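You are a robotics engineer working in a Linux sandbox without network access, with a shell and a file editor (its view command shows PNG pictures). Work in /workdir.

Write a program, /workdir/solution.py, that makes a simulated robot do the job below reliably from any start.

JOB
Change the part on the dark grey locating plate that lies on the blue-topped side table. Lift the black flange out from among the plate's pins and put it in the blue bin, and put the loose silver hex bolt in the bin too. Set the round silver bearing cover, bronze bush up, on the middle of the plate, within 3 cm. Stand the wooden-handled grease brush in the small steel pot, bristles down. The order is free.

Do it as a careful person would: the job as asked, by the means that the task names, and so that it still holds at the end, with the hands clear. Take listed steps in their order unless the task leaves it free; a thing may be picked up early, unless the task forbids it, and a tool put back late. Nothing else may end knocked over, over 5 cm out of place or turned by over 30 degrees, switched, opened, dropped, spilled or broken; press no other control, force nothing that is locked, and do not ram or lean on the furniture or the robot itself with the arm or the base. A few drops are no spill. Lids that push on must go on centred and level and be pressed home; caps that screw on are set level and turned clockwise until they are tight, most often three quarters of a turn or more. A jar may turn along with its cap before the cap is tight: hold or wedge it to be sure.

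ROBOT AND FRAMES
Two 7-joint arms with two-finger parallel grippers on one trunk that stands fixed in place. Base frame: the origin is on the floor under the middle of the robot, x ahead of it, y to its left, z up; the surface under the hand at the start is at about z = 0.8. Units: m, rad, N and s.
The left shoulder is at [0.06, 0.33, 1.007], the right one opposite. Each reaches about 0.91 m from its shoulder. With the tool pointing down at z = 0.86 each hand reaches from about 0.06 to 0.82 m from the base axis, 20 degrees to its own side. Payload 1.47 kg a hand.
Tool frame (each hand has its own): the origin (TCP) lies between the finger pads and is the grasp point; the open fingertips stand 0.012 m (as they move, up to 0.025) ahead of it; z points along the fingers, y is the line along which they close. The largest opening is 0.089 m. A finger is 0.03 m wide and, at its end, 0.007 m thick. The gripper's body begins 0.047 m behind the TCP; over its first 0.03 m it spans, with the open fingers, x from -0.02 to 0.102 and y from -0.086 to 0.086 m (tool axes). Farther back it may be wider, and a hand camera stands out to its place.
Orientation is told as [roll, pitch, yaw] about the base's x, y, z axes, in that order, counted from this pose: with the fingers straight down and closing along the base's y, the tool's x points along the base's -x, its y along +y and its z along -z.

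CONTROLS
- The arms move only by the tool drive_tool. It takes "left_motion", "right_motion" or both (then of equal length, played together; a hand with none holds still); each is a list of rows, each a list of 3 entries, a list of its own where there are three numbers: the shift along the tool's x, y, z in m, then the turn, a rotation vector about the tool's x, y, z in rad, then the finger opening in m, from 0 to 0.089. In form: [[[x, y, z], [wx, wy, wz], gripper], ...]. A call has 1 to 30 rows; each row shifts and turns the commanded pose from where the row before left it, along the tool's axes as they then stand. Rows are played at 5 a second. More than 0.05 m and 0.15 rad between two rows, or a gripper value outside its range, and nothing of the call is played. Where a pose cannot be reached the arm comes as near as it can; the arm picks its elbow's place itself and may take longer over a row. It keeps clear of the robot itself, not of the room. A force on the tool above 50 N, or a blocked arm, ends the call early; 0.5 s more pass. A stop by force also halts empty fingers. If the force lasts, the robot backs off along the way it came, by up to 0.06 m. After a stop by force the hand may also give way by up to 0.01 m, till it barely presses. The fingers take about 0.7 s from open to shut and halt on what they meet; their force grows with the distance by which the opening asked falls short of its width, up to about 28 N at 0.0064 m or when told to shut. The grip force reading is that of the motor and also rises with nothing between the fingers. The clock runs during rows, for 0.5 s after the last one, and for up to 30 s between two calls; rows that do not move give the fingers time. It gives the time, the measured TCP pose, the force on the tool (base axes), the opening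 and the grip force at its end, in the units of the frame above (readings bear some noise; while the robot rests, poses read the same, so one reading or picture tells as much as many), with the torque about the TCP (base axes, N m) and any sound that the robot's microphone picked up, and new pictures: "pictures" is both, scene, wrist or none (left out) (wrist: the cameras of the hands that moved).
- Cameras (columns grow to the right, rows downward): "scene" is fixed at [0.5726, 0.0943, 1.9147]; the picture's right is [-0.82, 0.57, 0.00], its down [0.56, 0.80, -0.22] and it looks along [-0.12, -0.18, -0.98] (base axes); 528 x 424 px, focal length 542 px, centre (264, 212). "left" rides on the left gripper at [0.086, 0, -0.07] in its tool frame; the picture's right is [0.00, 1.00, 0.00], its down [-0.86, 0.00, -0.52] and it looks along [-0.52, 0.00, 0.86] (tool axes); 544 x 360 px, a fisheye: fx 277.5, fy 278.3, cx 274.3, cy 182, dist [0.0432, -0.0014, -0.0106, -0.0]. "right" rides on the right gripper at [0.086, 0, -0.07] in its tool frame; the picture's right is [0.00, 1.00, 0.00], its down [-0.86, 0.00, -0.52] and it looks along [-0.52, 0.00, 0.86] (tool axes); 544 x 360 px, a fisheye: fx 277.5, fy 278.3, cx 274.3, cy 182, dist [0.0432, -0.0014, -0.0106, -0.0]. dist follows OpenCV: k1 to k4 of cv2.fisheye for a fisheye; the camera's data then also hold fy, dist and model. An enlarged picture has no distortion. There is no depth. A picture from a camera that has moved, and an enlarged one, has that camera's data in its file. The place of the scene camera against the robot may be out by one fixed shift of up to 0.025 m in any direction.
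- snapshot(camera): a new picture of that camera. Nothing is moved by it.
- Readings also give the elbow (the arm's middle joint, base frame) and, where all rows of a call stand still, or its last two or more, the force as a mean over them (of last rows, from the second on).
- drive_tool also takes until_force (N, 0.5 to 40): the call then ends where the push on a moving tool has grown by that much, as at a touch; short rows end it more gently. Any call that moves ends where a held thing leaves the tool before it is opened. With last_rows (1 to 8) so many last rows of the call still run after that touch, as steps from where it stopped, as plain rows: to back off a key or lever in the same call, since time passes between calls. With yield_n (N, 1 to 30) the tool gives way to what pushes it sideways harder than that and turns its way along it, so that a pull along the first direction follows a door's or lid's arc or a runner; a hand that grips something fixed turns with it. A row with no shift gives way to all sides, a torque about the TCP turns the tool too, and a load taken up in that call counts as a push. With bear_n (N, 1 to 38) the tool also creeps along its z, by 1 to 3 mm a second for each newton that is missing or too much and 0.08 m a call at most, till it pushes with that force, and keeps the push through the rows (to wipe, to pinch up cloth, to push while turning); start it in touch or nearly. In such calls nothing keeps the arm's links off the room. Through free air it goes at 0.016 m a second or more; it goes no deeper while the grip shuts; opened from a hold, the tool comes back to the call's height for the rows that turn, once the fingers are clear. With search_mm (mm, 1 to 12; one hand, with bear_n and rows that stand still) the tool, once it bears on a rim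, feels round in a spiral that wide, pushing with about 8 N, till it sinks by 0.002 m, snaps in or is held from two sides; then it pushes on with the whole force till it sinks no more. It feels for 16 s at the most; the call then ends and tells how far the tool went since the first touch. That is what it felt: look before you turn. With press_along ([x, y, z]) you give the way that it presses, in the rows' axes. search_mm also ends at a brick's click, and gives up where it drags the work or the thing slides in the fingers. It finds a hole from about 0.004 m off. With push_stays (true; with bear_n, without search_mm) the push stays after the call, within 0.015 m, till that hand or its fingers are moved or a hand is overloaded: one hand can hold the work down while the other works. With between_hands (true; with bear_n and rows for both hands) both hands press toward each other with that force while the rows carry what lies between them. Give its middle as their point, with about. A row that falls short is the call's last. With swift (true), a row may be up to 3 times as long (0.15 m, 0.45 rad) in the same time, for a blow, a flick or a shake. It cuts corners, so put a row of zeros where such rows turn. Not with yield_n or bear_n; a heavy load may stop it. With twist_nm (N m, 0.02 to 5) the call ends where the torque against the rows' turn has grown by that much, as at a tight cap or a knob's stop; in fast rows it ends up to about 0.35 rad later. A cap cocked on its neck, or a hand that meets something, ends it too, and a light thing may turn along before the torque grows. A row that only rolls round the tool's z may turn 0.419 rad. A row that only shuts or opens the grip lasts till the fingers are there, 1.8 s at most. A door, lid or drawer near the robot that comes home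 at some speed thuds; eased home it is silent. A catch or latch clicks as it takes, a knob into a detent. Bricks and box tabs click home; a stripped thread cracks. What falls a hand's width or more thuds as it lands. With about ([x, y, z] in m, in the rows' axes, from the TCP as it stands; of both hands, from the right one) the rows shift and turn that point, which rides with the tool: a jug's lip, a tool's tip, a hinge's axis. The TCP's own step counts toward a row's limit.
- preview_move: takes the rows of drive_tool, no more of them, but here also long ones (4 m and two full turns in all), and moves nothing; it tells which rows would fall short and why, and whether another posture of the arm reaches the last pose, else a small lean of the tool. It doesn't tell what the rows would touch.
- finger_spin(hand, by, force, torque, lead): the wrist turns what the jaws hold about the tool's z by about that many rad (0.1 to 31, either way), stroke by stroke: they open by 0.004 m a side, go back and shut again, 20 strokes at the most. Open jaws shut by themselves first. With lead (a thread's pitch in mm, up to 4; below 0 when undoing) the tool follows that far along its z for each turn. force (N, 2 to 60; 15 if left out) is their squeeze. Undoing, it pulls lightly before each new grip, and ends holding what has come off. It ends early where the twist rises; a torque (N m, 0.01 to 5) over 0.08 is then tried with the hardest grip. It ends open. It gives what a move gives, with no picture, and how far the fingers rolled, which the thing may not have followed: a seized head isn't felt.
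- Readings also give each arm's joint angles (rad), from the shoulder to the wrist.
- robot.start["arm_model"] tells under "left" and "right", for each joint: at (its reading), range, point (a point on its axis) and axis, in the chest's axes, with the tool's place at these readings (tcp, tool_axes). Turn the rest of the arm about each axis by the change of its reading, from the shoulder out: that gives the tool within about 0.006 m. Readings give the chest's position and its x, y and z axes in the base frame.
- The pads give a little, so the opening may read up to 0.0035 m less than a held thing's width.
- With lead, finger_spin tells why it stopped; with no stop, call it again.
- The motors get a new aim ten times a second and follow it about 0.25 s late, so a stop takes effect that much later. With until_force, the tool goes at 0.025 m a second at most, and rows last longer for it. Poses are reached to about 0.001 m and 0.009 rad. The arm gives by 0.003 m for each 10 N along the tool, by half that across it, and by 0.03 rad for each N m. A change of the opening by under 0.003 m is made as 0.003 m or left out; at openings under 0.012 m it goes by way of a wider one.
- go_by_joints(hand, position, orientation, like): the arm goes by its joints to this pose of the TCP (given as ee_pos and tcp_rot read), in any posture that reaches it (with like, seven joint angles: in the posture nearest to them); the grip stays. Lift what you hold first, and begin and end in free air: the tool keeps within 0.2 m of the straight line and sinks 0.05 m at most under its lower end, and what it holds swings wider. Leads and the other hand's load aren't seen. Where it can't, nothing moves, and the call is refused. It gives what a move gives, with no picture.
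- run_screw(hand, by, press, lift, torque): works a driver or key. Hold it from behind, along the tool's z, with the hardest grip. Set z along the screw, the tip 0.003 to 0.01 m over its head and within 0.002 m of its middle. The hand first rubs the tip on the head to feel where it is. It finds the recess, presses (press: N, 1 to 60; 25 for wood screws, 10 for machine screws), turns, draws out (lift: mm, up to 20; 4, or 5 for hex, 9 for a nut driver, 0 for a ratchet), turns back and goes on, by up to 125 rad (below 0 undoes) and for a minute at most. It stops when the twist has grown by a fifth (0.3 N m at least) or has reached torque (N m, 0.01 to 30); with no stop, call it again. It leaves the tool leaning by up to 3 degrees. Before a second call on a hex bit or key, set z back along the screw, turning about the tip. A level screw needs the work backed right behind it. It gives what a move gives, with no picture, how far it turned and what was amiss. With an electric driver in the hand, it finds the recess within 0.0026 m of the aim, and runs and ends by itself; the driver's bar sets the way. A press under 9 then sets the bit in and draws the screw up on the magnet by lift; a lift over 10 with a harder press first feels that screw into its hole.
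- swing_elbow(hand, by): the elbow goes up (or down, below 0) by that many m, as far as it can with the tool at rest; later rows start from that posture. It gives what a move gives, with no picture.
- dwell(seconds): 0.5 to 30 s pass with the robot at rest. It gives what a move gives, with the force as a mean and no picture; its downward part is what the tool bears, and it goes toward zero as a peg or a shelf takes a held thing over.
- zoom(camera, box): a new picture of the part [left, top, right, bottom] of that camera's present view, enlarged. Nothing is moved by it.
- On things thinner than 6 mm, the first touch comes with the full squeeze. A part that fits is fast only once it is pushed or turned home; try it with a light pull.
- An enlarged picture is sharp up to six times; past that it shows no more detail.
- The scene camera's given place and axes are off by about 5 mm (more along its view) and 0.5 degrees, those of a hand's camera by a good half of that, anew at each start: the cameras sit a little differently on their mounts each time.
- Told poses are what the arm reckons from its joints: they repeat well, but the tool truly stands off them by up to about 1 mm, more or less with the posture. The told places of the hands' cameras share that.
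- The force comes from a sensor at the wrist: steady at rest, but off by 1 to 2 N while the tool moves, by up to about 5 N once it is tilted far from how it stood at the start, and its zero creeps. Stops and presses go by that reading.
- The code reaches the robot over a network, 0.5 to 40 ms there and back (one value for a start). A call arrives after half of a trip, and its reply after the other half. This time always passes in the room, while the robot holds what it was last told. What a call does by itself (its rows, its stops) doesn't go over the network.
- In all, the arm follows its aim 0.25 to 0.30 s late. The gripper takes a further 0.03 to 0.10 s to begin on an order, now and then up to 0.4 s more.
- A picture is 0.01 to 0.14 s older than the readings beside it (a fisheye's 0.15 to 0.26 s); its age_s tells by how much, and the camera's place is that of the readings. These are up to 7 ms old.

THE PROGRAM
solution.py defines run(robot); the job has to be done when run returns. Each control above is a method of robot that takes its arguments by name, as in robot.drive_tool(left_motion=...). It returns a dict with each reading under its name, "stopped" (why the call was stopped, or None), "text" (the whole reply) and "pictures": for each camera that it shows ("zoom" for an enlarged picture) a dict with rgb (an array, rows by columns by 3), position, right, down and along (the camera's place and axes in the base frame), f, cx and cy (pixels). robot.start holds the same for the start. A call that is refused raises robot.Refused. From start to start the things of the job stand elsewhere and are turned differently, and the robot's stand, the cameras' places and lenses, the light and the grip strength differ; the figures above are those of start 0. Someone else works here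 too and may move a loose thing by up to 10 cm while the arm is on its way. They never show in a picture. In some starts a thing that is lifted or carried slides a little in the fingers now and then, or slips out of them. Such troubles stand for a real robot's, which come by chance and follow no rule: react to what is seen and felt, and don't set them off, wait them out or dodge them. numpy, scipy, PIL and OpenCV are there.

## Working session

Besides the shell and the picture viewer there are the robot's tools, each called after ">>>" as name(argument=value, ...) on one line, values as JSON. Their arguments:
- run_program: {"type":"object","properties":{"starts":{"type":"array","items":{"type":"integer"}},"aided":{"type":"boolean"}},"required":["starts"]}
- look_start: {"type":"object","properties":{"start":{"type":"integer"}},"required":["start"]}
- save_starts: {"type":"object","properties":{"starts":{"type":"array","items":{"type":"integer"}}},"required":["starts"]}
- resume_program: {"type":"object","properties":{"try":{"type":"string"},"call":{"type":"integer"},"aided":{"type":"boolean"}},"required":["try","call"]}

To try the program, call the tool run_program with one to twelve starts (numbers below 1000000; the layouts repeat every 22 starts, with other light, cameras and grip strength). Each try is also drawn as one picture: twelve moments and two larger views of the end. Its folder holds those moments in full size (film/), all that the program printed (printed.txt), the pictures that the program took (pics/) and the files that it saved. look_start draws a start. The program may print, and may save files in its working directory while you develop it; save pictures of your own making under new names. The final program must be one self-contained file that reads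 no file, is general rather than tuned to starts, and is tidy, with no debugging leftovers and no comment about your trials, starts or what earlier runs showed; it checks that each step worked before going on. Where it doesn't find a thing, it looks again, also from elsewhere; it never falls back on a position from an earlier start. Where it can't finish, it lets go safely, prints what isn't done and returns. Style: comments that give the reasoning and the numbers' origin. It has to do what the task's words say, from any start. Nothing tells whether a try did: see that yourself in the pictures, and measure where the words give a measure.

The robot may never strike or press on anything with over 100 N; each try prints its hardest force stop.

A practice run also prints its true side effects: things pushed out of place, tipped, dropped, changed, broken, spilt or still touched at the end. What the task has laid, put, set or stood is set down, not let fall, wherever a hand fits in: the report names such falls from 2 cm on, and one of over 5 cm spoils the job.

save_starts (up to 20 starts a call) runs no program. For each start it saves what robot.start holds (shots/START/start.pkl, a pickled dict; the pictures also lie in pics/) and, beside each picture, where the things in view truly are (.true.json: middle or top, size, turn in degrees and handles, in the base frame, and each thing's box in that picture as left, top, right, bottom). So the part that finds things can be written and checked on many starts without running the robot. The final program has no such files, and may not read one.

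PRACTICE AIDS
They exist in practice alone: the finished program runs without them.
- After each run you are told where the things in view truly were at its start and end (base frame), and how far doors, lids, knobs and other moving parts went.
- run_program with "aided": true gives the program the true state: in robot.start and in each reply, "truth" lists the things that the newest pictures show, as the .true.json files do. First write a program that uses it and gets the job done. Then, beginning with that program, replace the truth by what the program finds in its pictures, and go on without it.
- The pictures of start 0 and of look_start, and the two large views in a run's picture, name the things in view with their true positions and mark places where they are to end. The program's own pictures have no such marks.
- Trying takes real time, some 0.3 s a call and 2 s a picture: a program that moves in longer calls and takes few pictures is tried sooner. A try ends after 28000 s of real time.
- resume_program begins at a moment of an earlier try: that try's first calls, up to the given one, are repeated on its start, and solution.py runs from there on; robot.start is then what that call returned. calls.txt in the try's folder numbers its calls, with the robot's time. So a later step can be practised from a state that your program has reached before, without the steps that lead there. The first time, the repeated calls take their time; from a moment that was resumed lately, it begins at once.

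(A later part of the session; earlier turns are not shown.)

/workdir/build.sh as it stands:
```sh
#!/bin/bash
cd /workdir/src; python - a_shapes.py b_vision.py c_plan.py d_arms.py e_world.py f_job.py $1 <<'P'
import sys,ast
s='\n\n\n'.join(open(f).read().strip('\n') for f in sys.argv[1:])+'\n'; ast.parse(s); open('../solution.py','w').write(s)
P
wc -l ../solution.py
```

```bash
cd /workdir && cat src/f_job.py; cut -c1-190 runs/018_start120/log.txt | head -80
```

```text
# ---------------------------------------------------------------------------
# The job.
# ---------------------------------------------------------------------------

# The flange goes first: it frees the plate and needs the bin's whole width.
# The brush goes last: standing, it is the tallest thing on the table.
GOALS = {'flange': 'bin', 'bolt': 'bin', 'cover': 'plate', 'brush': 'pot'}
ROOMY = 0.006                       # twice the error of a place seen from close by
SIDE_STEP = 0.012                   # a larger change of aim is made from above everything, not down among the things
TRIES = 8                           # for each thing
NUDGE = 6                           # N; a stop on the way in, well over the sensor's 2 N error in motion

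Plan = namedtuple('Plan', 'score grip pick put staged')


class Job:
    def __init__(self, robot):
        self.robot, self.arms = robot, Arms(robot)
        self.world = World(robot, self.arms)
        self.order, self.tries = list(GOALS), dict.fromkeys(GOALS, 0)
        self.staged = set()
        self.random = np.random.default_rng(0)

    # -- getting about

    def hover(self, pose, load=None):
        """The pose straight above at which hand and load clear everything on the table."""
        load = load or self.world.load
        held = [load.in_hand.apply(part) for part in solid_parts(load.name, 0.01)] if load else []
        lowest = pose.frame.apply(np.vstack(hand_parts(0.02, 0.02) + held))[:, 2].min()
        cruise = CRUISE_Z + (0.045 if self.world.standing_brush else 0)     # it stands that much taller than the bin
        return pose.raised(max(0, cruise - lowest))

    def route(self, hand, start, end, load=None):
        """Straight up, then over to above the end."""
        up = self.hover(start, load)
        return [up] + [self.hover(pose, load) for pose in self.arms.arc(hand, up, self.hover(end, load))]

    def rise(self, hand):
        here = self.arms.pose(hand)
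        if self.hover(here).p[2] > here.p[2] + 0.005:
            self.arms.go(hand, [self.hover(here)], stride=0.025)

    def travel(self, hand, end):
        self.rise(hand)
        way = self.route(hand, self.arms.pose(hand), end)
        if self.world.load:
            self.arms.go(hand, self.safest(way), stride=0.03)
        else:
            self.arms.go(hand, way)

    def safest(self, way):
        """The way, bent to keep the load over open table as far as the arm can follow."""
        name, hand, _, in_hand = self.world.load
        track = np.array([middle(name, pose.frame @ in_hand) for pose in way])
        for shifts in bends(name, track, self.world.others(name), self.world.table)[:6]:
            bent = [pose._replace(p=pose.p + shift) for pose, shift in zip(way, shifts)]
            if self.arms.can_follow(hand, bent):
                return bent
        return way

    def park(self):
        for hand in HANDS:
            self.rise(hand)
            self.arms.park(hand)

    def look_from_above(self, place):
        """Bring the nearer hand's camera over a place, looking down from 0.4 over the table. Gives that hand."""
        hand = min(HANDS, key=lambda hand: apart(place, self.arms.shoulders[hand]))
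        self.arms.park(HANDS[1 - HANDS.index(hand)])
        shoulder = self.arms.shoulders[hand]
        heading = bearing(place - shoulder)
        # Tilted by 0.35 the camera stands 0.057 beyond the TCP and looks past the open fingers.
        reach = np.clip(apart(place, shoulder) - 0.057, 0.36, 0.65)
        self.arms.opening[hand] = OPEN
        self.travel(hand, Pose(shoulder + reach * level(heading), heading, 0.35).at_height(PARK_Z))
        return hand

    # -- finding

    def calibrate(self):
        self.park()
        overview = self.world.survey()
        for place in ([0.52, -0.02, TABLE_Z], [0.6, 0.1, TABLE_Z]):
            if self.world.correct_scene_camera(overview, self.look_from_above(np.array(place))):
                break
        self.world.things = {}

    def survey(self):
        """Find everything; what the scene camera misses is looked for from over the bin and four other places."""
        self.park()
        world = self.world
        world.survey()
        places = [world.things['bin'].p] if 'bin' in world.things else []
        for place in places + [np.array([x, y, TABLE_Z]) for y in (0.2, -0.1) for x in (0.4, 0.7)]:
            if all(self.tries.get(name, 0) >= TRIES for name in world.missing()):
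                return
            view = world.view(self.look_from_above(place))
            world.find_missing(view, view.camera.p, 0.3)

    def at_goal(self, name):
        things = self.world.things
        if name == 'brush':
            return self.world.standing_brush is not None
        if name not in things or GOALS[name] not in things:
            return False
        offset = things[GOALS[name]].inverse().apply(middle(name, things[name]))[:2]
        if name == 'cover':                 # half of the task's 3 cm leaves the rest for the error of the measurement
            return np.hypot(*offset) < 0.015 and not toppled(name, things[name])
        if name == 'flange' and abs(offset[0]) < 0.012 and not self.at_goal('bolt'):
            return False                    # in the bin's very middle it leaves the hand no room to lay the bolt down
        return (np.abs(offset) < BIN_FOOT).all()

    # -- planning

    def whims(self, name, shape):
        """A little chance in the liking after two tries, so that a way that fails is not tried for ever."""
        return self.random.normal(0, 0.0005 * max(0, self.tries[name] - 2), shape)

    def spots(self, name, staged):
        others = self.world.others(name)
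        spots, liking = free_spots(name, others, self.world.table) if staged else goal_spots(name, others)
        return spots, liking[:, None] + self.whims(name, len(HEADINGS))

    def plans(self, name):
        """For the best ways of gripping and each hand, the best set-down at the goal and on a free spot."""
        thing, heights = self.world.things[name], HeightMap(self.world.others(name))
        ways = [(grip, rank(self.arms.shoulders, heights, coming_in(grip), grip.tilt,
                            grip.places, grip.headings, grip.liking + self.whims(name, len(grip.places))))
                for grip in grips(name, thing, self.world.things)]
        ways = sorted([way for way in ways if way[1]], key=lambda way: -way[1][0].score)[:16]
        for staged in (False, True):
            spots = self.spots(name, staged)
            for grip, picks in ways:
                shoulders = {pick.hand: self.arms.shoulders[pick.hand] for pick in picks}
                puts = set_downs(shoulders, heights, name, as_gripped(name, picks[0].pose.frame, thing), grip, *spots)
                for hand in {put.hand for put in puts}:
                    pick, put = [next(option for option in options if option.hand == hand) for options in (picks, puts)]
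                    # The hand that is out already is worth a millimetre or two.
                    yield Plan(pick.score + put.score - 0.002 * self.arms.is_parked(hand), grip, pick, put, staged)

    def plan(self, name):
        """The best plan that the arm can follow. Where no one grip suits both ends with room
        to spare, the thing is staged: put down on a free spot, to be gripped anew."""
        def merit(plan):
            detour = plan.staged * (ROOMY if name in self.staged else 0.001)
            return round(min(plan.pick.room, ROOMY) + min(plan.put.room, ROOMY) - detour, 4), plan.score

        for plan in sorted(self.plans(name), key=merit, reverse=True):
            hand, pick, put = plan.pick.hand, plan.pick.pose, plan.put.pose
            self.arms.park(HANDS[1 - HANDS.index(hand)])
            load = Load(name, hand, plan.grip, as_gripped(name, pick.frame, self.world.things[name]))
            way = [*self.route(hand, self.arms.pose(hand), pick), pick, *self.route(hand, pick, put, load), put]
            if self.arms.can_follow(hand, way):
                return plan
        self.order.sort(key=name.__eq__)            # the others go first, which may make room
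        raise Setback(f'no grip on the {name} is in reach and has room')

    # -- taking up and setting down

    def approach(self, name, plan):
        """Come down round the thing, with a look before each stage and before closing.
        Gives False if the thing or its neighbours are no longer where the plan needs them."""
        hand, planned, before = plan.pick.hand, plan.pick.pose, self.world.things[name]
        for short, allowed in ((LAST_STRETCH, 0.01), (0.0, 0.006), (None, 0.006)):
            last = self.world.things[name]
            self.world.look(hand, name)
            now = self.world.things[name]
            if shifted_by(name, last, now) > allowed or toppled(name, now) != plan.grip.righting:
                return False
            if short is None:
                return True
            spin = wrap(yaw_of(name, now) - yaw_of(name, before))
            place = middle(name, now) + turn('z', spin) @ (planned.p - middle(name, before))
            aim = Pose(place, planned.heading + spin, planned.tilt)
            room = HeightMap(self.world.others(name)).room_at(coming_in(plan.grip), aim)
            if room < min(plan.pick.room, ROOMY) - 0.0025:
                return False
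            way_out = -aim.frame.axis if plan.grip.righting else UP
            gate, end = [aim._replace(p=place + back * way_out) for back in (LAST_STRETCH, short)]
            self.arms.go(hand, [gate.at_height(self.arms.pose(hand).p[2]), end], until_force=NUDGE)

    def take(self, name):
        """Grip a thing and lift it. Gives whether it is to be staged."""
        for _ in range(5):
            plan = self.plan(name)
            hand, grip = plan.pick.hand, plan.grip
            self.arms.opening[hand] = grip.enter
            self.travel(hand, plan.pick.pose)
            if self.approach(name, plan):
                break
            self.rise(hand)
        else:
            raise Setback(f'the {name} does not stay where it was seen')
        self.staged.discard(name)
        self.arms.set_fingers(hand, 0.0)
        self.world.load = Load(name, hand, grip, as_gripped(name, self.arms.frame(hand), self.world.things[name]))
        if not self.holding():
            width, self.world.load = self.arms.width(hand), None
            self.arms.set_fingers(hand, grip.enter)
            raise Setback(f'the fingers closed to {width:.3f} m instead of {grip.width:.3f} m')
        del self.world.things[name]
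        self.lift()
        return plan.staged

    def lift(self):
        """Near the table's edge the load first goes inward, low down, so that a slip would leave it on the table."""
        name, hand, grip, in_hand = self.world.load
        here = self.arms.pose(hand).raised(0.02)
        steps = np.arange(11) * 0.014       # no longer than the room that is asked for
        shifts = (steps[:, None, None] * level(HEADINGS)).reshape(-1, 3)
        poses = here.tilt, here.p + shifts, np.full(len(shifts), here.heading)
        points = np.vstack(hand_parts(grip.width, 0.004) + [in_hand.apply(part) for part in solid_parts(name, 0.003)])
        heights = HeightMap(self.world.others(name))
        room, effort = heights.room(points, *poses), strain(self.arms.shoulders[hand], heights, *poses)
        free = (room >= np.clip(room[0], ROOMY, 0.014)) & np.isfinite(effort)
        shifts = np.vstack([np.zeros(3), shifts[np.logical_and.accumulate(free.reshape(len(steps), -1)).ravel()]])
        # The round brush goes little along its length, but may roll far to either side.
        spread = BOUNCE * np.array([0.6, 1.6, 0] if name == 'brush' else [1, 1, 0])
        landings = middle(name, here.frame @ in_hand) + (spread * level(HEADINGS)) @ turn('z', here.heading).T
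        overhang = -depth_within(self.world.table, shifts[:, None] + landings).min(1).clip(max=0)
        there = here._replace(p=here.p + shifts[np.argmin(5 * overhang + np.linalg.norm(shifts, axis=1))])
        self.arms.go(hand, [here, there, self.hover(there)], stride=0.025)

    def holding(self):
        """Empty fingers shut to under half of the thinnest thing, the bolt's shank. The pads
        give by up to 3.5 mm, and a thing that sits askew reads a little wider."""
        load = self.world.load
        return bool(load) and max(0.005, load.grip.width - 0.008) < self.arms.width(load.hand) < load.grip.width + 0.005

    def choose_set_down(self, staged, chosen):
        """A set-down for the load as it now sits, best the one chosen before; None if there is none."""
        name, hand, grip, in_hand = self.world.load
        options = set_downs({hand: self.arms.shoulders[hand]}, HeightMap(self.world.others(name)),
                            name, in_hand, grip, *self.spots(name, staged))
        if chosen and options:
            alike = [option for option in options if option.pose.heading == chosen.pose.heading
                     and abs(option.pose.tilt - chosen.pose.tilt) < 0.1
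                     and option.room >= min(options[0].room, ROOMY + 0.002) - 0.0025]
            nearest = min(alike, key=lambda option: apart(option.pose.p, chosen.pose.p), default=None)
            if nearest and apart(nearest.pose.p, chosen.pose.p) < SIDE_STEP:
                return nearest
        here = self.arms.pose(hand)
        best_by_heading = {}
        for option in options:
            best_by_heading.setdefault(option.pose.heading, option)
        return next((option for option in list(best_by_heading.values())[:12]
                     if self.arms.can_follow(hand, self.route(hand, here, option.pose) + [option.pose])), None)

    def lower(self, staged):
        """Carry the load over its place and down till it stands. Gives whether that place is a staging spot."""
        name, hand = self.world.load[:2]
        touch = 10 if name == 'flange' else 4       # most of the flange's 12 N; else twice the sensor's error
        early = 0.015 if name == 'bolt' else 0.008  # how much lower than reckoned it may hang; the bolt isn't measured
        option, touched, blocked = None, False, 0
        for _ in range(14):
            if not self.holding():
                break
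            self.world.look(hand, GOALS[name] if option and not staged else None)
            option = self.choose_set_down(staged, option)
            if not option:
                if staged:
                    break
                staged = True
                continue
            here, aim = self.arms.pose(hand), option.pose
            gap = here.p[2] - aim.p[2]
            if touched and gap < early and apart(here.p, aim.p) < 0.02:
                return staged
            # A slide in the fingers can feel like a touch once; a second early touch is something in the way.
            blocked += touched
            if blocked > 1:
                break
            touched = False
            turned = abs(wrap(aim.heading - here.heading)) + abs(aim.tilt - here.tilt)
            if apart(here.p, aim.p) > SIDE_STEP or 0.1 * turned > SIDE_STEP:        # the camera stands out by 0.1
                self.travel(hand, aim)
                continue
            # The last 2 cm go at 15 mm a second, since a stop takes effect a quarter of a second late.
            last = gap < 0.03
            way = [aim.at_height(here.p[2]), aim.raised(-0.015 if last else 0.02)]
            touched = bool(self.arms.follow(hand, way, stride=0.003 if last else 0.02, until_force=touch))
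            if last and not touched:
                break
        raise Setback(f'the {name} ' + ('could not be set down' if self.holding() else 'slipped out of the fingers'))

    def let_go(self):
        _, hand, grip, _ = self.world.load
        self.arms.set_fingers(hand, grip.leave)
        self.world.load = None
        # 0.1 straight up takes the hand clear of even the brush, whose handle ends 0.055 over the grip.
        self.arms.go(hand, [self.arms.pose(hand).raised(0.1)], stride=0.02)

    def transfer(self, name):
        if self.lower(self.take(name)):
            self.staged.add(name)
        self.let_go()

    def room_below(self):
        """Whether hand and load can go straight down to the ground."""
        name, hand, grip, in_hand = self.world.load
        here, others = self.arms.pose(hand), self.world.others(name)
        load = in_hand.apply(np.vstack(solid_parts(name, 0.003)))
        held = here.frame.apply(load)
        down = here.raised((ground_at(others, held) - held[:, 2]).max())
        return (HeightMap(others).room_at(np.vstack(hand_parts(grip.leave, 0.004) + [load]), down) > 0
                and depth_within(self.world.table, held).min() > 0)

    def empty_hand(self):
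        """Set down what a setback has left in the hand: on a free spot, or else straight below. What the
        fingers have caught by another part, like the cover by its bush, is carried no farther than need be."""
        if not self.world.load:
            return
        _, hand, grip, _ = self.world.load
        self.arms.set_fingers(hand, 0.0)    # a stop may have halted them part way
        firm = self.holding()
        self.world.load = self.world.load._replace(grip=grip._replace(width=self.arms.width(hand)))
        if firm or (self.holding() and not self.room_below()):
            with suppress(Setback, self.robot.Refused):
                self.lower(True)
                self.let_go()
        if self.holding():
            self.arms.follow(hand, [self.arms.pose(hand).at_height(TABLE_Z)], stride=0.004, until_force=NUDGE)
            self.let_go()
        self.world.load = None

    # -- the whole

    def undone(self):
        return [name for name in self.order if not self.at_goal(name)]

    def next_thing(self):
        """The first thing still to do that is found, along with a free place for it; None if there is none."""
        things = self.world.things
        for name in self.undone():
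            if name not in things or GOALS[name] not in things:
                self.tries[name] += TRIES // 3
            elif self.tries[name] < TRIES:
                # Flange and cover need 0.098 between their axes.
                if name != 'cover' or 'flange' not in things or apart(things['flange'].p, things['plate'].p) > 0.11:
                    self.tries[name] += 1
                    return name
        return None

    def work(self):
        """Every round begins with empty hands and a survey, which also checks the rounds before it."""
        for _ in range(len(GOALS) * TRIES):
            try:
                self.empty_hand()
                self.survey()
                name = self.next_thing()
                if not name:
                    break
                self.transfer(name)
            except (Setback, self.robot.Refused) as setback:
                print('Setback:', str(setback).split(';')[0])
        self.empty_hand()
        self.park()


def run(robot):
    job = Job(robot)
    try:
        job.calibrate()
        job.work()
    except (Setback, robot.Refused) as setback:
        print('Stopped:', setback)
    for name in job.undone():
        print(f'Not done: the {name} was not seen in its place ({GOALS[name]}).')
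  0 118.5 resumed ['stopped', 'text', 'time_s', 'left_ee_pos', 'left_tcp_rot', 'left_force', 'left_moment', 'left_width', 'left_grip_force', 'left_joint angles', 'left_elbow', 'right_ee_pos'
 13 138.3 survey pla 24!! bin 20!! cov 23!! pot 23!! bru 21!! bol 598!! fla 22!! missing [] [('flange', [0.419, -0.016, 0.835], 123)]
 21 162.9 survey pla 1 bin 4 cov 3 pot 2 bru 4 bol 660!! fla 4 missing [] [('flange', [0.419, -0.016, 0.835], 123)]
 22 162.9 PLAN flange staged right room 20 h-53 t-44 [ 0.423 -0.015  0.834] -> right room 20 h10 t57 [ 0.466 -0.05   0.854]
 24 179.6   follow flange None (360, 544, 3)
 28 179.6 look right flange pla 1 bin 4 cov 3 pot 2 bru 4 bol 660!! fla 4
 30 187.6 look right flange pla 1 bin 4 cov 3 pot 2 bru 4 bol 660!! fla 4
 32 191.6 look right flange pla 1 bin 4 cov 3 pot 2 bru 4 bol 660!! fla 4
 35 197.1   follow bin False (360, 544, 3)
 35 197.1 look right None pla 1 bin 4 cov 3 pot 2 bru 2 bol 660!! *fla 2 [-0.002  0.     0.001] 0.0475
 36 197.1   put True right room 20 h10 t57 [ 0.465 -0.05   0.854]
 39 202.5   follow bolt False (360, 544, 3)
 39 202.5 look right None pla 1 bin 3 cov 4 pot 4 bru 2 bol 660!! *fla 2 [-0.001  0.001  0.002] 0.0472
 41 209.0 look right None pla 1 bin 3 cov 2 pot 4 bru 2 bol 660!! *fla 2 [-0.     0.001  0.002] 0.0472
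 42 213.3 SETBACK in transfer the flange could not be set down
 44 214.4 look right None pla 1 bin 3 cov 2 pot 4 bru 2 bol 660!! *fla 2 [-0.004  0.001 -0.002] 0.0472
 45 214.4   put True right room 20 h10 t57 [ 0.468 -0.049  0.837]
 46 216.7 stop stopped in row 6 (right hand): the force on the tool changed by as much as was asked; the  [([0.4683, -0.0498, 0.837], [0.8, -0.8, -8.5], 0.0472)]
 47 216.7 look right None pla 1 bin 3 cov 2 pot 4 bru 2 bol 660!! *fla 2 [-0.004  0.001 -0.001] 0.0472
 56 229.9 survey pla 1 bin 3 fla 3 cov 2 pot 4 bru 2 bol 4 missing [] []
 57 229.9 PLAN flange  right room 20 h20 t8 [ 0.471 -0.046  0.854] -> right room 8 h20 t8 [0.503 0.139 0.857]
 59 240.7 look right flange pla 1 bin 3 fla 3 cov 1 pot 4 bru 4 bol 3
 61 244.4 look right flange pla 1 bin 3 fla 2 cov 1 pot 4 bru 4 bol 3
 63 246.8 PLAN flange  right room 20 h30 t14 [ 0.497 -0.033  0.854] -> right room 8 h120 t14 [0.491 0.143 0.857]
 65 249.2 look right flange pla 1 bin 4 fla 2 cov 1 pot 4 bru 4 bol 3
 67 253.0 look right flange pla 1 bin 4 fla 2 cov 1 pot 4 bru 4 bol 3
 69 256.7 look right flange pla 1 bin 4 fla 2 cov 1 pot 4 bru 4 bol 3
 72 262.1 look right None pla 1 bin 3 cov 2 pot 4 bru 4 bol 3 *fla 2 [-0.012  0.     0.02 ] 0.0475
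 73 262.1   put False right room 8 h120 t14 [0.493 0.151 0.858]
 76 267.4 look right bin pla 1 bin 3 cov 2 pot 3 bru 4 bol 3 *fla 0 [-0.012 -0.     0.02 ] 0.0475
 76 267.4   put False right room 6 h120 t14 [0.49  0.148 0.858]
 78 274.2   follow bin None (360, 544, 3)
 82 274.2 look right bin pla 1 bin 3 cov 2 pot 3 bru 4 bol 3 *fla 1 [-0.012 -0.     0.02 ] 0.0475
 83 278.4 stop stopped in row 12 (right hand): the force on the tool changed by as much as was asked; the [([0.4911, 0.1482, 0.8587], [0.2, -0.1, -10.0], 0.0475)]
 84 278.4   follow bin None (360, 544, 3)
 88 278.4 look right bin pla 1 bin 3 cov 2 pot 3 bru 4 bol 3 *fla 1 [-0.012 -0.     0.02 ] 0.0475
 88 278.4   put False right room 4 h120 t16 [0.49  0.148 0.858]
 90 283.9 DONE flange
 98 293.7 survey pla 1 bin 3 fla 3 cov 2 pot 3 bru 4 bol 3 missing [] []
 99 293.7 PLAN bolt  left room 20 h367 t0 [ 0.374 -0.006  0.826] -> left room 10 h60 t0 [0.525 0.224 0.83 ]
101 307.4 look left bolt pla 1 bin 3 fla 3 cov 2 pot 3 bru 7 bol 5
103 312.1 look left bolt pla 1 bin 3 fla 3 cov 2 pot 3 bru 7 bol 5
105 315.8 look left bolt pla 1 bin 3 fla 3 cov 2 pot 3 bru 7 bol 5
108 321.0 look left None pla 1 bin 3 fla 3 cov 5 pot 3 bru 6 *bol 1 [ 0.004 -0.     0.018] 0.0099
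109 321.0   put False left room 8 h40 t0 [0.524 0.225 0.83 ]
112 325.5 look left bin pla 1 bin 3 fla 4 cov 5 pot 6 bru 6 *bol 0 [ 0.004 -0.     0.018] 0.0099
114 332.1   follow bin None (360, 544, 3)
114 332.1   follow cover False (360, 544, 3)
118 332.1 look left bin pla 1 bin 3 fla 4 cov 5 pot 6 bru 6 *bol 1 [ 0.004 -0.     0.018] 0.0099
119 335.3 stop stopped in row 8 (left hand): the force on the tool changed by as much as was asked; the c [([0.5235, 0.2259, 0.8368], [-0.1, 0.1, -0.2], 0.0099)]
120 335.3   follow bin None (360, 544, 3)
120 335.3   follow cover False (360, 544, 3)
124 335.3 look left bin pla 1 bin 3 fla 4 cov 5 pot 6 bru 6 *bol 0 [ 0.004 -0.     0.018] 0.0099
126 339.9 DONE bolt
133 346.7 survey pla 1 bin 3 fla 4 cov 5 pot 6 bru 6 bol 2 missing [] []
134 346.7 PLAN cover  right room 20 h20 t35 [ 0.587 -0.153  0.838] -> right room 14 h50 t35 [ 0.781 -0.049  0.852]
136 356.8 look right cover pla 3 bin 3 fla 4 cov 3 pot 5 bru 6 bol 2
138 361.2 look right cover pla 3 bin 3 fla 4 cov 3 pot 5 bru 6 bol 2
140 364.8 look right cover pla 3 bin 3 fla 4 cov 2 pot 5 bru 6 bol 2
142 368.6 stop stopped in row 7 (right hand): the held thing left the tool; the commanded pose is now the [([0.5633, -0.11, 0.9041], [0.3, -0.1, 0.0], 0.0)]
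142 368.6 SETBACK in transfer stopped in row 7 (right hand): the held thing left the tool; the commanded pose is now the measured one
150 378.3 survey pla 3 bin 3 fla 4 cov 3 pot 5 bru 6 bol 2 missing [] []
151 378.3 PLAN cover  right room 20 h20 t35 [ 0.568 -0.116  0.838] -> right room 14 h50 t35 [ 0.783 -0.05   0.852]
153 388.9 look right cover pla 3 bin 3 fla 4 cov 3 pot 4 bru 6 bol 2
155 393.4 look right cover pla 3 bin 3 fla 4 cov 2 pot 4 bru 6 bol 2
157 397.0 look right cover pla 3 bin 3 fla 4 cov 3 pot 4 bru 6 bol 2
160 401.6 look right None pla 2 bin 3 fla 3 pot 4 bru 6 bol 2 *cov 2 [-0.009  0.     0.013] 0.0521
161 401.6   put False right room 14 h50 t35 [ 0.782 -0.051  0.851]
164 405.1 look right plate pla 2 bin 3 fla 3 pot 4 bru 6 bol 2 *cov 1 [-0.009  0.     0.013] 0.0521
166 411.1 look right plate pla 1 bin 3 fla 3 pot 4 bru 6 bol 2 *cov 2 [-0.009  0.001  0.013] 0.0521
167 414.8 stop stopped in row 12 (right hand): the force on the tool changed by as much as was asked; the [([0.7803, -0.0514, 0.8525], [0.0, -0.4, -0.8], 0.0521)]
168 414.8 look right plate pla 1 bin 3 fla 3 pot 4 bru 6 bol 2 *cov 2 [-0.009  0.001  0.013] 0.0521
170 419.1 DONE cover
177 427.7 survey pla 1 bin 3 fla 3 cov 2 pot 4 bru 6 bol 2 missing [] []
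178 427.7 PLAN brush  left room 20 h359 t40 [ 0.313 -0.148  0.83 ] -> left room 20 h80 t-50 [0.672 0.173 0.934]
180 440.5 look left brush pla 1 bin 3 fla 3 cov 2 pot 4 bru 5 bol 2
182 445.2 look left brush pla 1 bin 3 fla 3 cov 2 pot 4 bru 5 bol 2
184 449.0 look left brush pla 1 bin 3 fla 3 cov 2 pot 4 bru 4 bol 2
186 452.6 stop stopped in row 5 (left hand): the held thing left the tool; the commanded pose is now the  [([0.3475, -0.0898, 0.8506], [-1.8, 1.6, -0.4], 0.0)]
186 452.6 SETBACK in transfer stopped in row 5 (left hand): the held thing left the tool; the commanded pose is now the measured one
```

```bash
cd /workdir && ./build.sh && python dev/lint.py; ./build.sh z_spy.py; grep -n -E 'SETBACK|survey|PLAN' runs/020_start137/log.txt | cut -c1-200 | head -30
```

```text
1618 ../solution.py
long []
blank runs [] trailing 0
1692 ../solution.py
2: 13 195.6 survey pla 30!! bin 24!! fla 25!! pot 29!! bru 29!! bol 114!! cov 27!! missing [] [('cover', [0.468, 0.055, 0.83], 128)]
3: 21 224.0 survey pla 4 bin 5 fla 2 pot 3 bru 5 bol 167!! cov 1 missing [] [('cover', [0.468, 0.055, 0.83], 128)]
4: 21 224.0 SETBACK in transfer no grip on the bolt is in reach and has room
5: 25 224.0 survey pla 4 bin 5 fla 2 cov 1 pot 3 bru 5 bol 2 missing [] [('cover', [0.468, 0.055, 0.83], 128)]
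6: 26 224.0 PLAN cover  right room 6 h119 t47 [0.478 0.035 0.829] -> right room 20 h-130 t-49 [ 0.724 -0.1    0.87 ]
25: 69 304.4 survey pla 11!! bin 13!! fla 4 cov 4 pot 3 bru 5 bol 2 missing [] []
26: 70 304.4 PLAN cover  right room 20 h-10 t20 [ 0.72  -0.101  0.851] -> right room 20 h20 t20 [ 0.736 -0.09   0.851]
40:105 356.1 survey pla 4 bin 13!! fla 4 cov 4 pot 3 bru 5 bol 2 missing [] []
41:106 356.1 PLAN brush  left room 20 h359 t20 [ 0.282 -0.2    0.83 ] -> left room 14 h60 t-70 [ 0.542 -0.113  0.916]
55:136 409.8 survey pla 4 bin 3 fla 4 cov 4 pot 3 bol 2 missing [] []
```

>>> run_program(starts=[144,145,146,147,148,149,150,151,152,153,154,159], aided=true)

```text
start 144: the program ran to its end; ended at 343 s after 204 calls; force stops 0; side effects: none; picture: runs/021_start144/film.png
truly, at the start (base frame, m): dark drive flange middle [0.73, -0.05, 0.846], turned -90.0 degrees; parts bin middle [0.465, 0.218, 0.862], turned -18.0 degrees; hex bolt middle [0.326, -0.007, 0.807], turned -90.0 degrees; bearing cover middle [0.465, -0.194, 0.815], turned -43.0 degrees; dark locating plate middle [0.73, -0.05, 0.846], turned -90.0 degrees; grease brush middle [0.31, -0.155, 0.811], turned -90.0 degrees; brush pot top [0.535, 0.019, 0.804], turned -33.0 degrees; bronze bush of cover one middle [0.465, -0.194, 0.834], slid to 0.0 (shut 0.0, open 0.014); brush pot middle [0.535, 0.019, 0.84], turned -33.0 degrees
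truly, at the end (base frame, m): dark drive flange middle [0.45, 0.183, 0.836], turned 25.0 degrees; parts bin middle [0.465, 0.218, 0.862], turned -18.0 degrees; hex bolt middle [0.488, 0.278, 0.811], turned -24.0 degrees; bearing cover middle [0.731, -0.051, 0.829], turned -60.0 degrees; dark locating plate middle [0.73, -0.05, 0.846], turned -90.0 degrees; grease brush middle [0.536, 0.016, 0.886], turned 145.0 degrees; brush pot top [0.535, 0.019, 0.804], turned -33.0 degrees
truly, parts that move: bronze bush of cover one slides from 0 (shut) to 14 (open) mm: 0 at the start, 0 to 0 on the way, 0 at the end
Setback: the flange is not where it was
Setback: the flange is not where it was
Setback: stopped in row 6 (right hand): the held thing left the tool

start 145: the program ran to its end; ended at 304 s after 179 calls; force stops 0; side effects: none; picture: runs/021_start145/film.png
truly, at the start (base frame, m): dark drive flange middle [0.78, -0.05, 0.846], turned -90.0 degrees; parts bin middle [0.471, 0.169, 0.862], turned 86.0 degrees; hex bolt middle [0.376, -0.007, 0.807], turned -90.0 degrees; bearing cover middle [0.544, -0.22, 0.815], turned 124.0 degrees; dark locating plate middle [0.78, -0.05, 0.846], turned -90.0 degrees; grease brush middle [0.36, -0.155, 0.811], turned -90.0 degrees; brush pot top [0.483, -0.02, 0.804], turned -19.0 degrees; bronze bush of cover one middle [0.544, -0.22, 0.834], slid to 0.0 (shut 0.0, open 0.014); brush pot middle [0.483, -0.02, 0.84], turned -19.0 degrees
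truly, at the end (base frame, m): dark drive flange middle [0.447, 0.173, 0.836], turned 5.0 degrees; parts bin middle [0.471, 0.169, 0.862], turned 86.0 degrees; hex bolt middle [0.548, 0.162, 0.811], turned 88.0 degrees; bearing cover middle [0.78, -0.049, 0.829], turned 164.0 degrees; dark locating plate middle [0.78, -0.05, 0.846], turned -90.0 degrees; grease brush middle [0.483, -0.02, 0.886], turned 141.0 degrees; brush pot top [0.483, -0.02, 0.804], turned -19.0 degrees
truly, parts that move: bronze bush of cover one slides from 0 (shut) to 14 (open) mm: 0 at the start, 0 to 0 on the way, 0 at the end

start 146: the program ran to its end; ended at 257 s after 160 calls; force stops 0; side effects: none; picture: runs/021_start146/film.png
truly, at the start (base frame, m): dark drive flange middle [0.73, -0.1, 0.846], turned -90.0 degrees; parts bin middle [0.425, 0.148, 0.862], turned 60.0 degrees; hex bolt middle [0.326, -0.057, 0.807], turned -90.0 degrees; bearing cover middle [0.431, -0.104, 0.815], turned -14.0 degrees; dark locating plate middle [0.73, -0.1, 0.846], turned -90.0 degrees; grease brush middle [0.31, -0.205, 0.811], turned -90.0 degrees; brush pot top [0.552, -0.126, 0.804], turned 97.0 degrees; bronze bush of cover one middle [0.431, -0.104, 0.834], slid to 0.0 (shut 0.0, open 0.014); brush pot middle [0.552, -0.126, 0.84], turned 97.0 degrees
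truly, at the end (base frame, m): dark drive flange middle [0.399, 0.162, 0.836], turned -5.0 degrees; parts bin middle [0.425, 0.148, 0.862], turned 60.0 degrees; hex bolt middle [0.486, 0.112, 0.811], turned -112.0 degrees; bearing cover middle [0.73, -0.101, 0.829], turned -23.0 degrees; dark locating plate middle [0.73, -0.1, 0.846], turned -90.0 degrees; grease brush middle [0.55, -0.127, 0.886], turned 119.0 degrees; brush pot top [0.552, -0.126, 0.804], turned 97.0 degrees
truly, parts that move: bronze bush of cover one slides from 0 (shut) to 14 (open) mm: 0 at the start, 0 to 0 on the way, 0 at the end

start 147: the program ran to its end; ended at 276 s after 166 calls; force stops 0; side effects: none; picture: runs/021_start147/film.png
truly, at the start (base frame, m): dark drive flange middle [0.73, -0.05, 0.846], turned -90.0 degrees; parts bin middle [0.461, 0.179, 0.862], turned 160.0 degrees; hex bolt middle [0.326, -0.007, 0.807], turned -90.0 degrees; bearing cover middle [0.49, -0.213, 0.815], turned -11.0 degrees; dark locating plate middle [0.73, -0.05, 0.846], turned -90.0 degrees; grease brush middle [0.31, -0.155, 0.811], turned -90.0 degrees; brush pot top [0.47, -0.038, 0.804], turned -156.0 degrees; bronze bush of cover one middle [0.49, -0.213, 0.834], slid to 0.0 (shut 0.0, open 0.014); brush pot middle [0.47, -0.038, 0.84], turned -156.0 degrees
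truly, at the end (base frame, m): dark drive flange middle [0.452, 0.149, 0.836], turned -85.0 degrees; parts bin middle [0.461, 0.179, 0.862], turned 160.0 degrees; hex bolt middle [0.485, 0.246, 0.811], turned -32.0 degrees; bearing cover middle [0.73, -0.05, 0.829], turned -11.0 degrees; dark locating plate middle [0.73, -0.05, 0.846], turned -90.0 degrees; grease brush middle [0.469, -0.038, 0.886], turned 141.0 degrees; brush pot top [0.47, -0.038, 0.804], turned -156.0 degrees
truly, parts that move: bronze bush of cover one slides from 0 (shut) to 14 (open) mm: 0 at the start, 0 to 0 on the way, 0 at the end
Setback: the flange is not where it was

start 148: the program ran to its end; ended at 295 s after 174 calls; force stops 0; side effects: none; picture: runs/021_start148/film.png
truly, at the start (base frame, m): dark drive flange middle [0.78, -0.05, 0.846], turned -90.0 degrees; parts bin middle [0.401, 0.172, 0.862], turned 164.0 degrees; hex bolt middle [0.376, -0.007, 0.807], turned -90.0 degrees; bearing cover middle [0.573, -0.102, 0.815], turned 32.0 degrees; dark locating plate middle [0.78, -0.05, 0.846], turned -90.0 degrees; grease brush middle [0.36, -0.155, 0.811], turned -90.0 degrees; brush pot top [0.453, -0.081, 0.804], turned -82.0 degrees; brush pot middle [0.453, -0.081, 0.84], turned -82.0 degrees
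truly, at the end (base frame, m): dark drive flange middle [0.39, 0.135, 0.836], turned -96.0 degrees; parts bin middle [0.401, 0.172, 0.862], turned 164.0 degrees; hex bolt middle [0.422, 0.244, 0.811], turned -12.0 degrees; bearing cover middle [0.781, -0.05, 0.829], turned -38.0 degrees; dark locating plate middle [0.78, -0.05, 0.846], turned -90.0 degrees; grease brush middle [0.454, -0.081, 0.886], turned -49.0 degrees; brush pot top [0.453, -0.081, 0.804], turned -82.0 degrees
truly, parts that move: bronze bush of cover one slides from 0 (shut) to 14 (open) mm: 0 at the start, 0 to 0 on the way, 0 at the end

start 149: the program ran to its end; ended at 313 s after 184 calls; force stops 0; side effects: none; picture: runs/021_start149/film.png
truly, at the start (base frame, m): dark drive flange middle [0.78, -0.1, 0.846], turned -90.0 degrees; parts bin middle [0.558, 0.205, 0.862], turned 101.0 degrees; hex bolt middle [0.376, -0.057, 0.807], turned -90.0 degrees; bearing cover middle [0.503, -0.201, 0.815], turned 89.0 degrees; dark locating plate middle [0.78, -0.1, 0.846], turned -90.0 degrees; grease brush middle [0.36, -0.205, 0.811], turned -90.0 degrees; brush pot top [0.466, -0.004, 0.804], turned 41.0 degrees; bronze bush of cover one middle [0.503, -0.201, 0.834], slid to 0.0 (shut 0.0, open 0.014); brush pot middle [0.466, -0.004, 0.84], turned 41.0 degrees
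truly, at the end (base frame, m): dark drive flange middle [0.529, 0.2, 0.836], turned -70.0 degrees; parts bin middle [0.558, 0.205, 0.862], turned 101.0 degrees; hex bolt middle [0.635, 0.22, 0.811], turned -72.0 degrees; bearing cover middle [0.78, -0.101, 0.829], turned 90.0 degrees; dark locating plate middle [0.78, -0.1, 0.846], turned -90.0 degrees; grease brush middle [0.466, -0.004, 0.886], turned 118.0 degrees; brush pot top [0.466, -0.004, 0.804], turned 41.0 degrees
truly, parts that move: bronze bush of cover one slides from 0 (shut) to 14 (open) mm: 0 at the start, 0 to 0 on the way, 0 at the end

start 150: the program ran to its end; ended at 292 s after 172 calls; force stops 0; side effects: none; picture: runs/021_start150/film.png
truly, at the start (base frame, m): dark drive flange middle [0.78, 0.0, 0.846], turned -90.0 degrees; parts bin middle [0.424, 0.247, 0.862], turned -96.0 degrees; hex bolt middle [0.376, 0.043, 0.807], turned -90.0 degrees; bearing cover middle [0.544, -0.153, 0.815], turned 47.0 degrees; dark locating plate middle [0.78, 0.0, 0.846], turned -90.0 degrees; grease brush middle [0.36, -0.105, 0.811], turned -90.0 degrees; brush pot top [0.565, -0.022, 0.804], turned 120.0 degrees; bronze bush of cover one middle [0.544, -0.153, 0.834], slid to 0.0 (shut 0.0, open 0.014); brush pot middle [0.565, -0.022, 0.84], turned 120.0 degrees
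truly, at the end (base frame, m): dark drive flange middle [0.462, 0.241, 0.836], turned -108.0 degrees; parts bin middle [0.424, 0.247, 0.862], turned -96.0 degrees; hex bolt middle [0.371, 0.251, 0.811], turned -102.0 degrees; bearing cover middle [0.781, 0.0, 0.829], turned 38.0 degrees; dark locating plate middle [0.78, 0.0, 0.846], turned -90.0 degrees; grease brush middle [0.566, -0.02, 0.886], turned -19.0 degrees; brush pot top [0.565, -0.022, 0.804], turned 120.0 degrees
truly, parts that move: bronze bush of cover one slides from 0 (shut) to 14 (open) mm: 0 at the start, 0 to 0 on the way, 0 at the end

start 151: the program ran to its end; ended at 382 s after 215 calls; force stops 0; side effects: none; picture: runs/021_start151/film.png
truly, at the start (base frame, m): dark drive flange middle [0.78, -0.05, 0.846], turned -90.0 degrees; parts bin middle [0.43, 0.239, 0.862], turned -86.0 degrees; hex bolt middle [0.376, -0.007, 0.807], turned -90.0 degrees; bearing cover middle [0.538, -0.202, 0.815], turned 128.0 degrees; dark locating plate middle [0.78, -0.05, 0.846], turned -90.0 degrees; grease brush middle [0.36, -0.155, 0.811], turned -90.0 degrees; brush pot top [0.46, 0.004, 0.804], turned 78.0 degrees; bronze bush of cover one middle [0.538, -0.202, 0.834], slid to 0.0 (shut 0.0, open 0.014); brush pot middle [0.46, 0.004, 0.84], turned 78.0 degrees
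truly, at the end (base frame, m): dark drive flange middle [0.46, 0.243, 0.836], turned -56.0 degrees; parts bin middle [0.43, 0.239, 0.862], turned -86.0 degrees; hex bolt middle [0.365, 0.236, 0.811], turned 89.0 degrees; bearing cover middle [0.781, -0.05, 0.829], turned 168.0 degrees; dark locating plate middle [0.78, -0.05, 0.846], turned -90.0 degrees; grease brush middle [0.46, 0.002, 0.886], turned 95.0 degrees; brush pot top [0.46, 0.004, 0.804], turned 78.0 degrees
truly, parts that move: bronze bush of cover one slides from 0 (shut) to 14 (open) mm: 0 at the start, 0 to 0 on the way, 0 at the end
Setback: stopped in row 6 (right hand): the held thing left the tool
Setback: stopped in row 7 (left hand): the held thing left the tool

start 152: the program ran to its end; ended at 354 s after 208 calls; force stops 0; side effects: none; picture: runs/021_start152/film.png
truly, at the start (base frame, m): dark drive flange middle [0.78, -0.05, 0.846], turned -90.0 degrees; parts bin middle [0.459, 0.104, 0.862], turned -90.0 degrees; hex bolt middle [0.376, -0.007, 0.807], turned -90.0 degrees; bearing cover middle [0.53, -0.207, 0.815], turned -12.0 degrees; dark locating plate middle [0.78, -0.05, 0.846], turned -90.0 degrees; grease brush middle [0.36, -0.155, 0.811], turned -90.0 degrees; brush pot top [0.535, -0.048, 0.804], turned 85.0 degrees; bronze bush of cover one middle [0.53, -0.207, 0.834], slid to 0.0 (shut 0.0, open 0.014); brush pot middle [0.535, -0.048, 0.84], turned 85.0 degrees
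truly, at the end (base frame, m): dark drive flange middle [0.495, 0.102, 0.836], turned -106.0 degrees; parts bin middle [0.459, 0.104, 0.862], turned -90.0 degrees; hex bolt middle [0.391, 0.103, 0.811], turned 98.0 degrees; bearing cover middle [0.781, -0.05, 0.829], turned 30.0 degrees; dark locating plate middle [0.78, -0.05, 0.846], turned -90.0 degrees; grease brush middle [0.536, -0.047, 0.886], turned 129.0 degrees; brush pot top [0.535, -0.048, 0.804], turned 85.0 degrees
truly, parts that move: bronze bush of cover one slides from 0 (shut) to 14 (open) mm: 0 at the start, 0 to 0 on the way, 0 at the end

start 153: the program ran to its end; ended at 298 s after 174 calls; force stops 0; side effects: none; picture: runs/021_start153/film.png
truly, at the start (base frame, m): dark drive flange middle [0.73, -0.1, 0.846], turned -90.0 degrees; parts bin middle [0.573, 0.22, 0.862], turned -87.0 degrees; hex bolt middle [0.326, -0.057, 0.807], turned -90.0 degrees; bearing cover middle [0.516, -0.211, 0.815], turned 63.0 degrees; dark locating plate middle [0.73, -0.1, 0.846], turned -90.0 degrees; grease brush middle [0.31, -0.205, 0.811], turned -90.0 degrees; brush pot top [0.549, -0.052, 0.804], turned -73.0 degrees; bronze bush of cover one middle [0.516, -0.211, 0.834], slid to 0.0 (shut 0.0, open 0.014); brush pot middle [0.549, -0.052, 0.84], turned -73.0 degrees
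truly, at the end (base frame, m): dark drive flange middle [0.597, 0.219, 0.836], turned -94.0 degrees; parts bin middle [0.573, 0.22, 0.862], turned -87.0 degrees; hex bolt middle [0.507, 0.216, 0.811], turned -92.0 degrees; bearing cover middle [0.73, -0.1, 0.829], turned 72.0 degrees; dark locating plate middle [0.73, -0.1, 0.846], turned -90.0 degrees; grease brush middle [0.548, -0.051, 0.886], turned -29.0 degrees; brush pot top [0.549, -0.052, 0.804], turned -73.0 degrees
truly, parts that move: bronze bush of cover one slides from 0 (shut) to 14 (open) mm: 0 at the start, 0 to 0 on the way, 0 at the end

start 154: the program ran to its end; ended at 396 s after 220 calls; force stops 0; side effects: none; picture: runs/021_start154/film.png
truly, at the start (base frame, m): dark drive flange middle [0.73, -0.05, 0.846], turned -90.0 degrees; parts bin middle [0.401, 0.117, 0.862], turned -94.0 degrees; hex bolt middle [0.326, -0.007, 0.807], turned -90.0 degrees; bearing cover middle [0.494, -0.15, 0.815], turned 99.0 degrees; dark locating plate middle [0.73, -0.05, 0.846], turned -90.0 degrees; grease brush middle [0.31, -0.155, 0.811], turned -90.0 degrees; brush pot top [0.289, -0.085, 0.804], turned 129.0 degrees; brush pot middle [0.289, -0.085, 0.84], turned 129.0 degrees; bronze bush of cover one middle [0.494, -0.15, 0.834], slid to 0.0 (shut 0.0, open 0.014)
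truly, at the end (base frame, m): dark drive flange middle [0.429, 0.113, 0.836], turned -25.0 degrees; parts bin middle [0.401, 0.117, 0.862], turned -94.0 degrees; hex bolt middle [0.334, 0.122, 0.811], turned 78.0 degrees; bearing cover middle [0.731, -0.05, 0.829], turned 85.0 degrees; dark locating plate middle [0.73, -0.05, 0.846], turned -90.0 degrees; grease brush middle [0.29, -0.086, 0.886], turned -87.0 degrees; brush pot top [0.289, -0.085, 0.804], turned 129.0 degrees
truly, parts that move: bronze bush of cover one slides from 0 (shut) to 14 (open) mm: 0 at the start, 0 to 0 on the way, 0 at the end
Setback: the fingers closed to 0.018 m instead of 0.010 m
Setback: stopped in row 6 (right hand): the held thing left the tool
Setback: stopped in row 6 (right hand): the held thing left the tool

start 159: the program ran to its end; ended at 317 s after 181 calls; force stops 0; side effects: none; picture: runs/021_start159/film.png
truly, at the start (base frame, m): dark drive flange middle [0.73, -0.1, 0.846], turned -90.0 degrees; parts bin middle [0.37, 0.117, 0.862], turned -49.0 degrees; hex bolt middle [0.326, -0.057, 0.807], turned -90.0 degrees; bearing cover middle [0.478, -0.271, 0.815], turned 113.0 degrees; dark locating plate middle [0.73, -0.1, 0.846], turned -90.0 degrees; grease brush middle [0.31, -0.205, 0.811], turned -90.0 degrees; brush pot top [0.534, -0.132, 0.804], turned -141.0 degrees; bronze bush of cover one middle [0.478, -0.271, 0.834], slid to 0.0 (shut 0.0, open 0.014); brush pot middle [0.534, -0.132, 0.84], turned -141.0 degrees
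truly, at the end (base frame, m): dark drive flange middle [0.399, 0.144, 0.836], turned -15.0 degrees; parts bin middle [0.37, 0.117, 0.862], turned -49.0 degrees; hex bolt middle [0.319, 0.07, 0.811], turned -52.0 degrees; bearing cover middle [0.731, -0.099, 0.829], turned 123.0 degrees; dark locating plate middle [0.73, -0.1, 0.846], turned -90.0 degrees; grease brush middle [0.535, -0.134, 0.886], turned -144.0 degrees; brush pot top [0.534, -0.132, 0.804], turned -141.0 degrees
truly, parts that move: bronze bush of cover one slides from 0 (shut) to 14 (open) mm: 0 at the start, 0 to 0 on the way, 0 at the end
Setback: stopped in row 6 (left hand): the held thing left the tool
Setback: stopped in row 9 (left hand): the held thing left the tool
```

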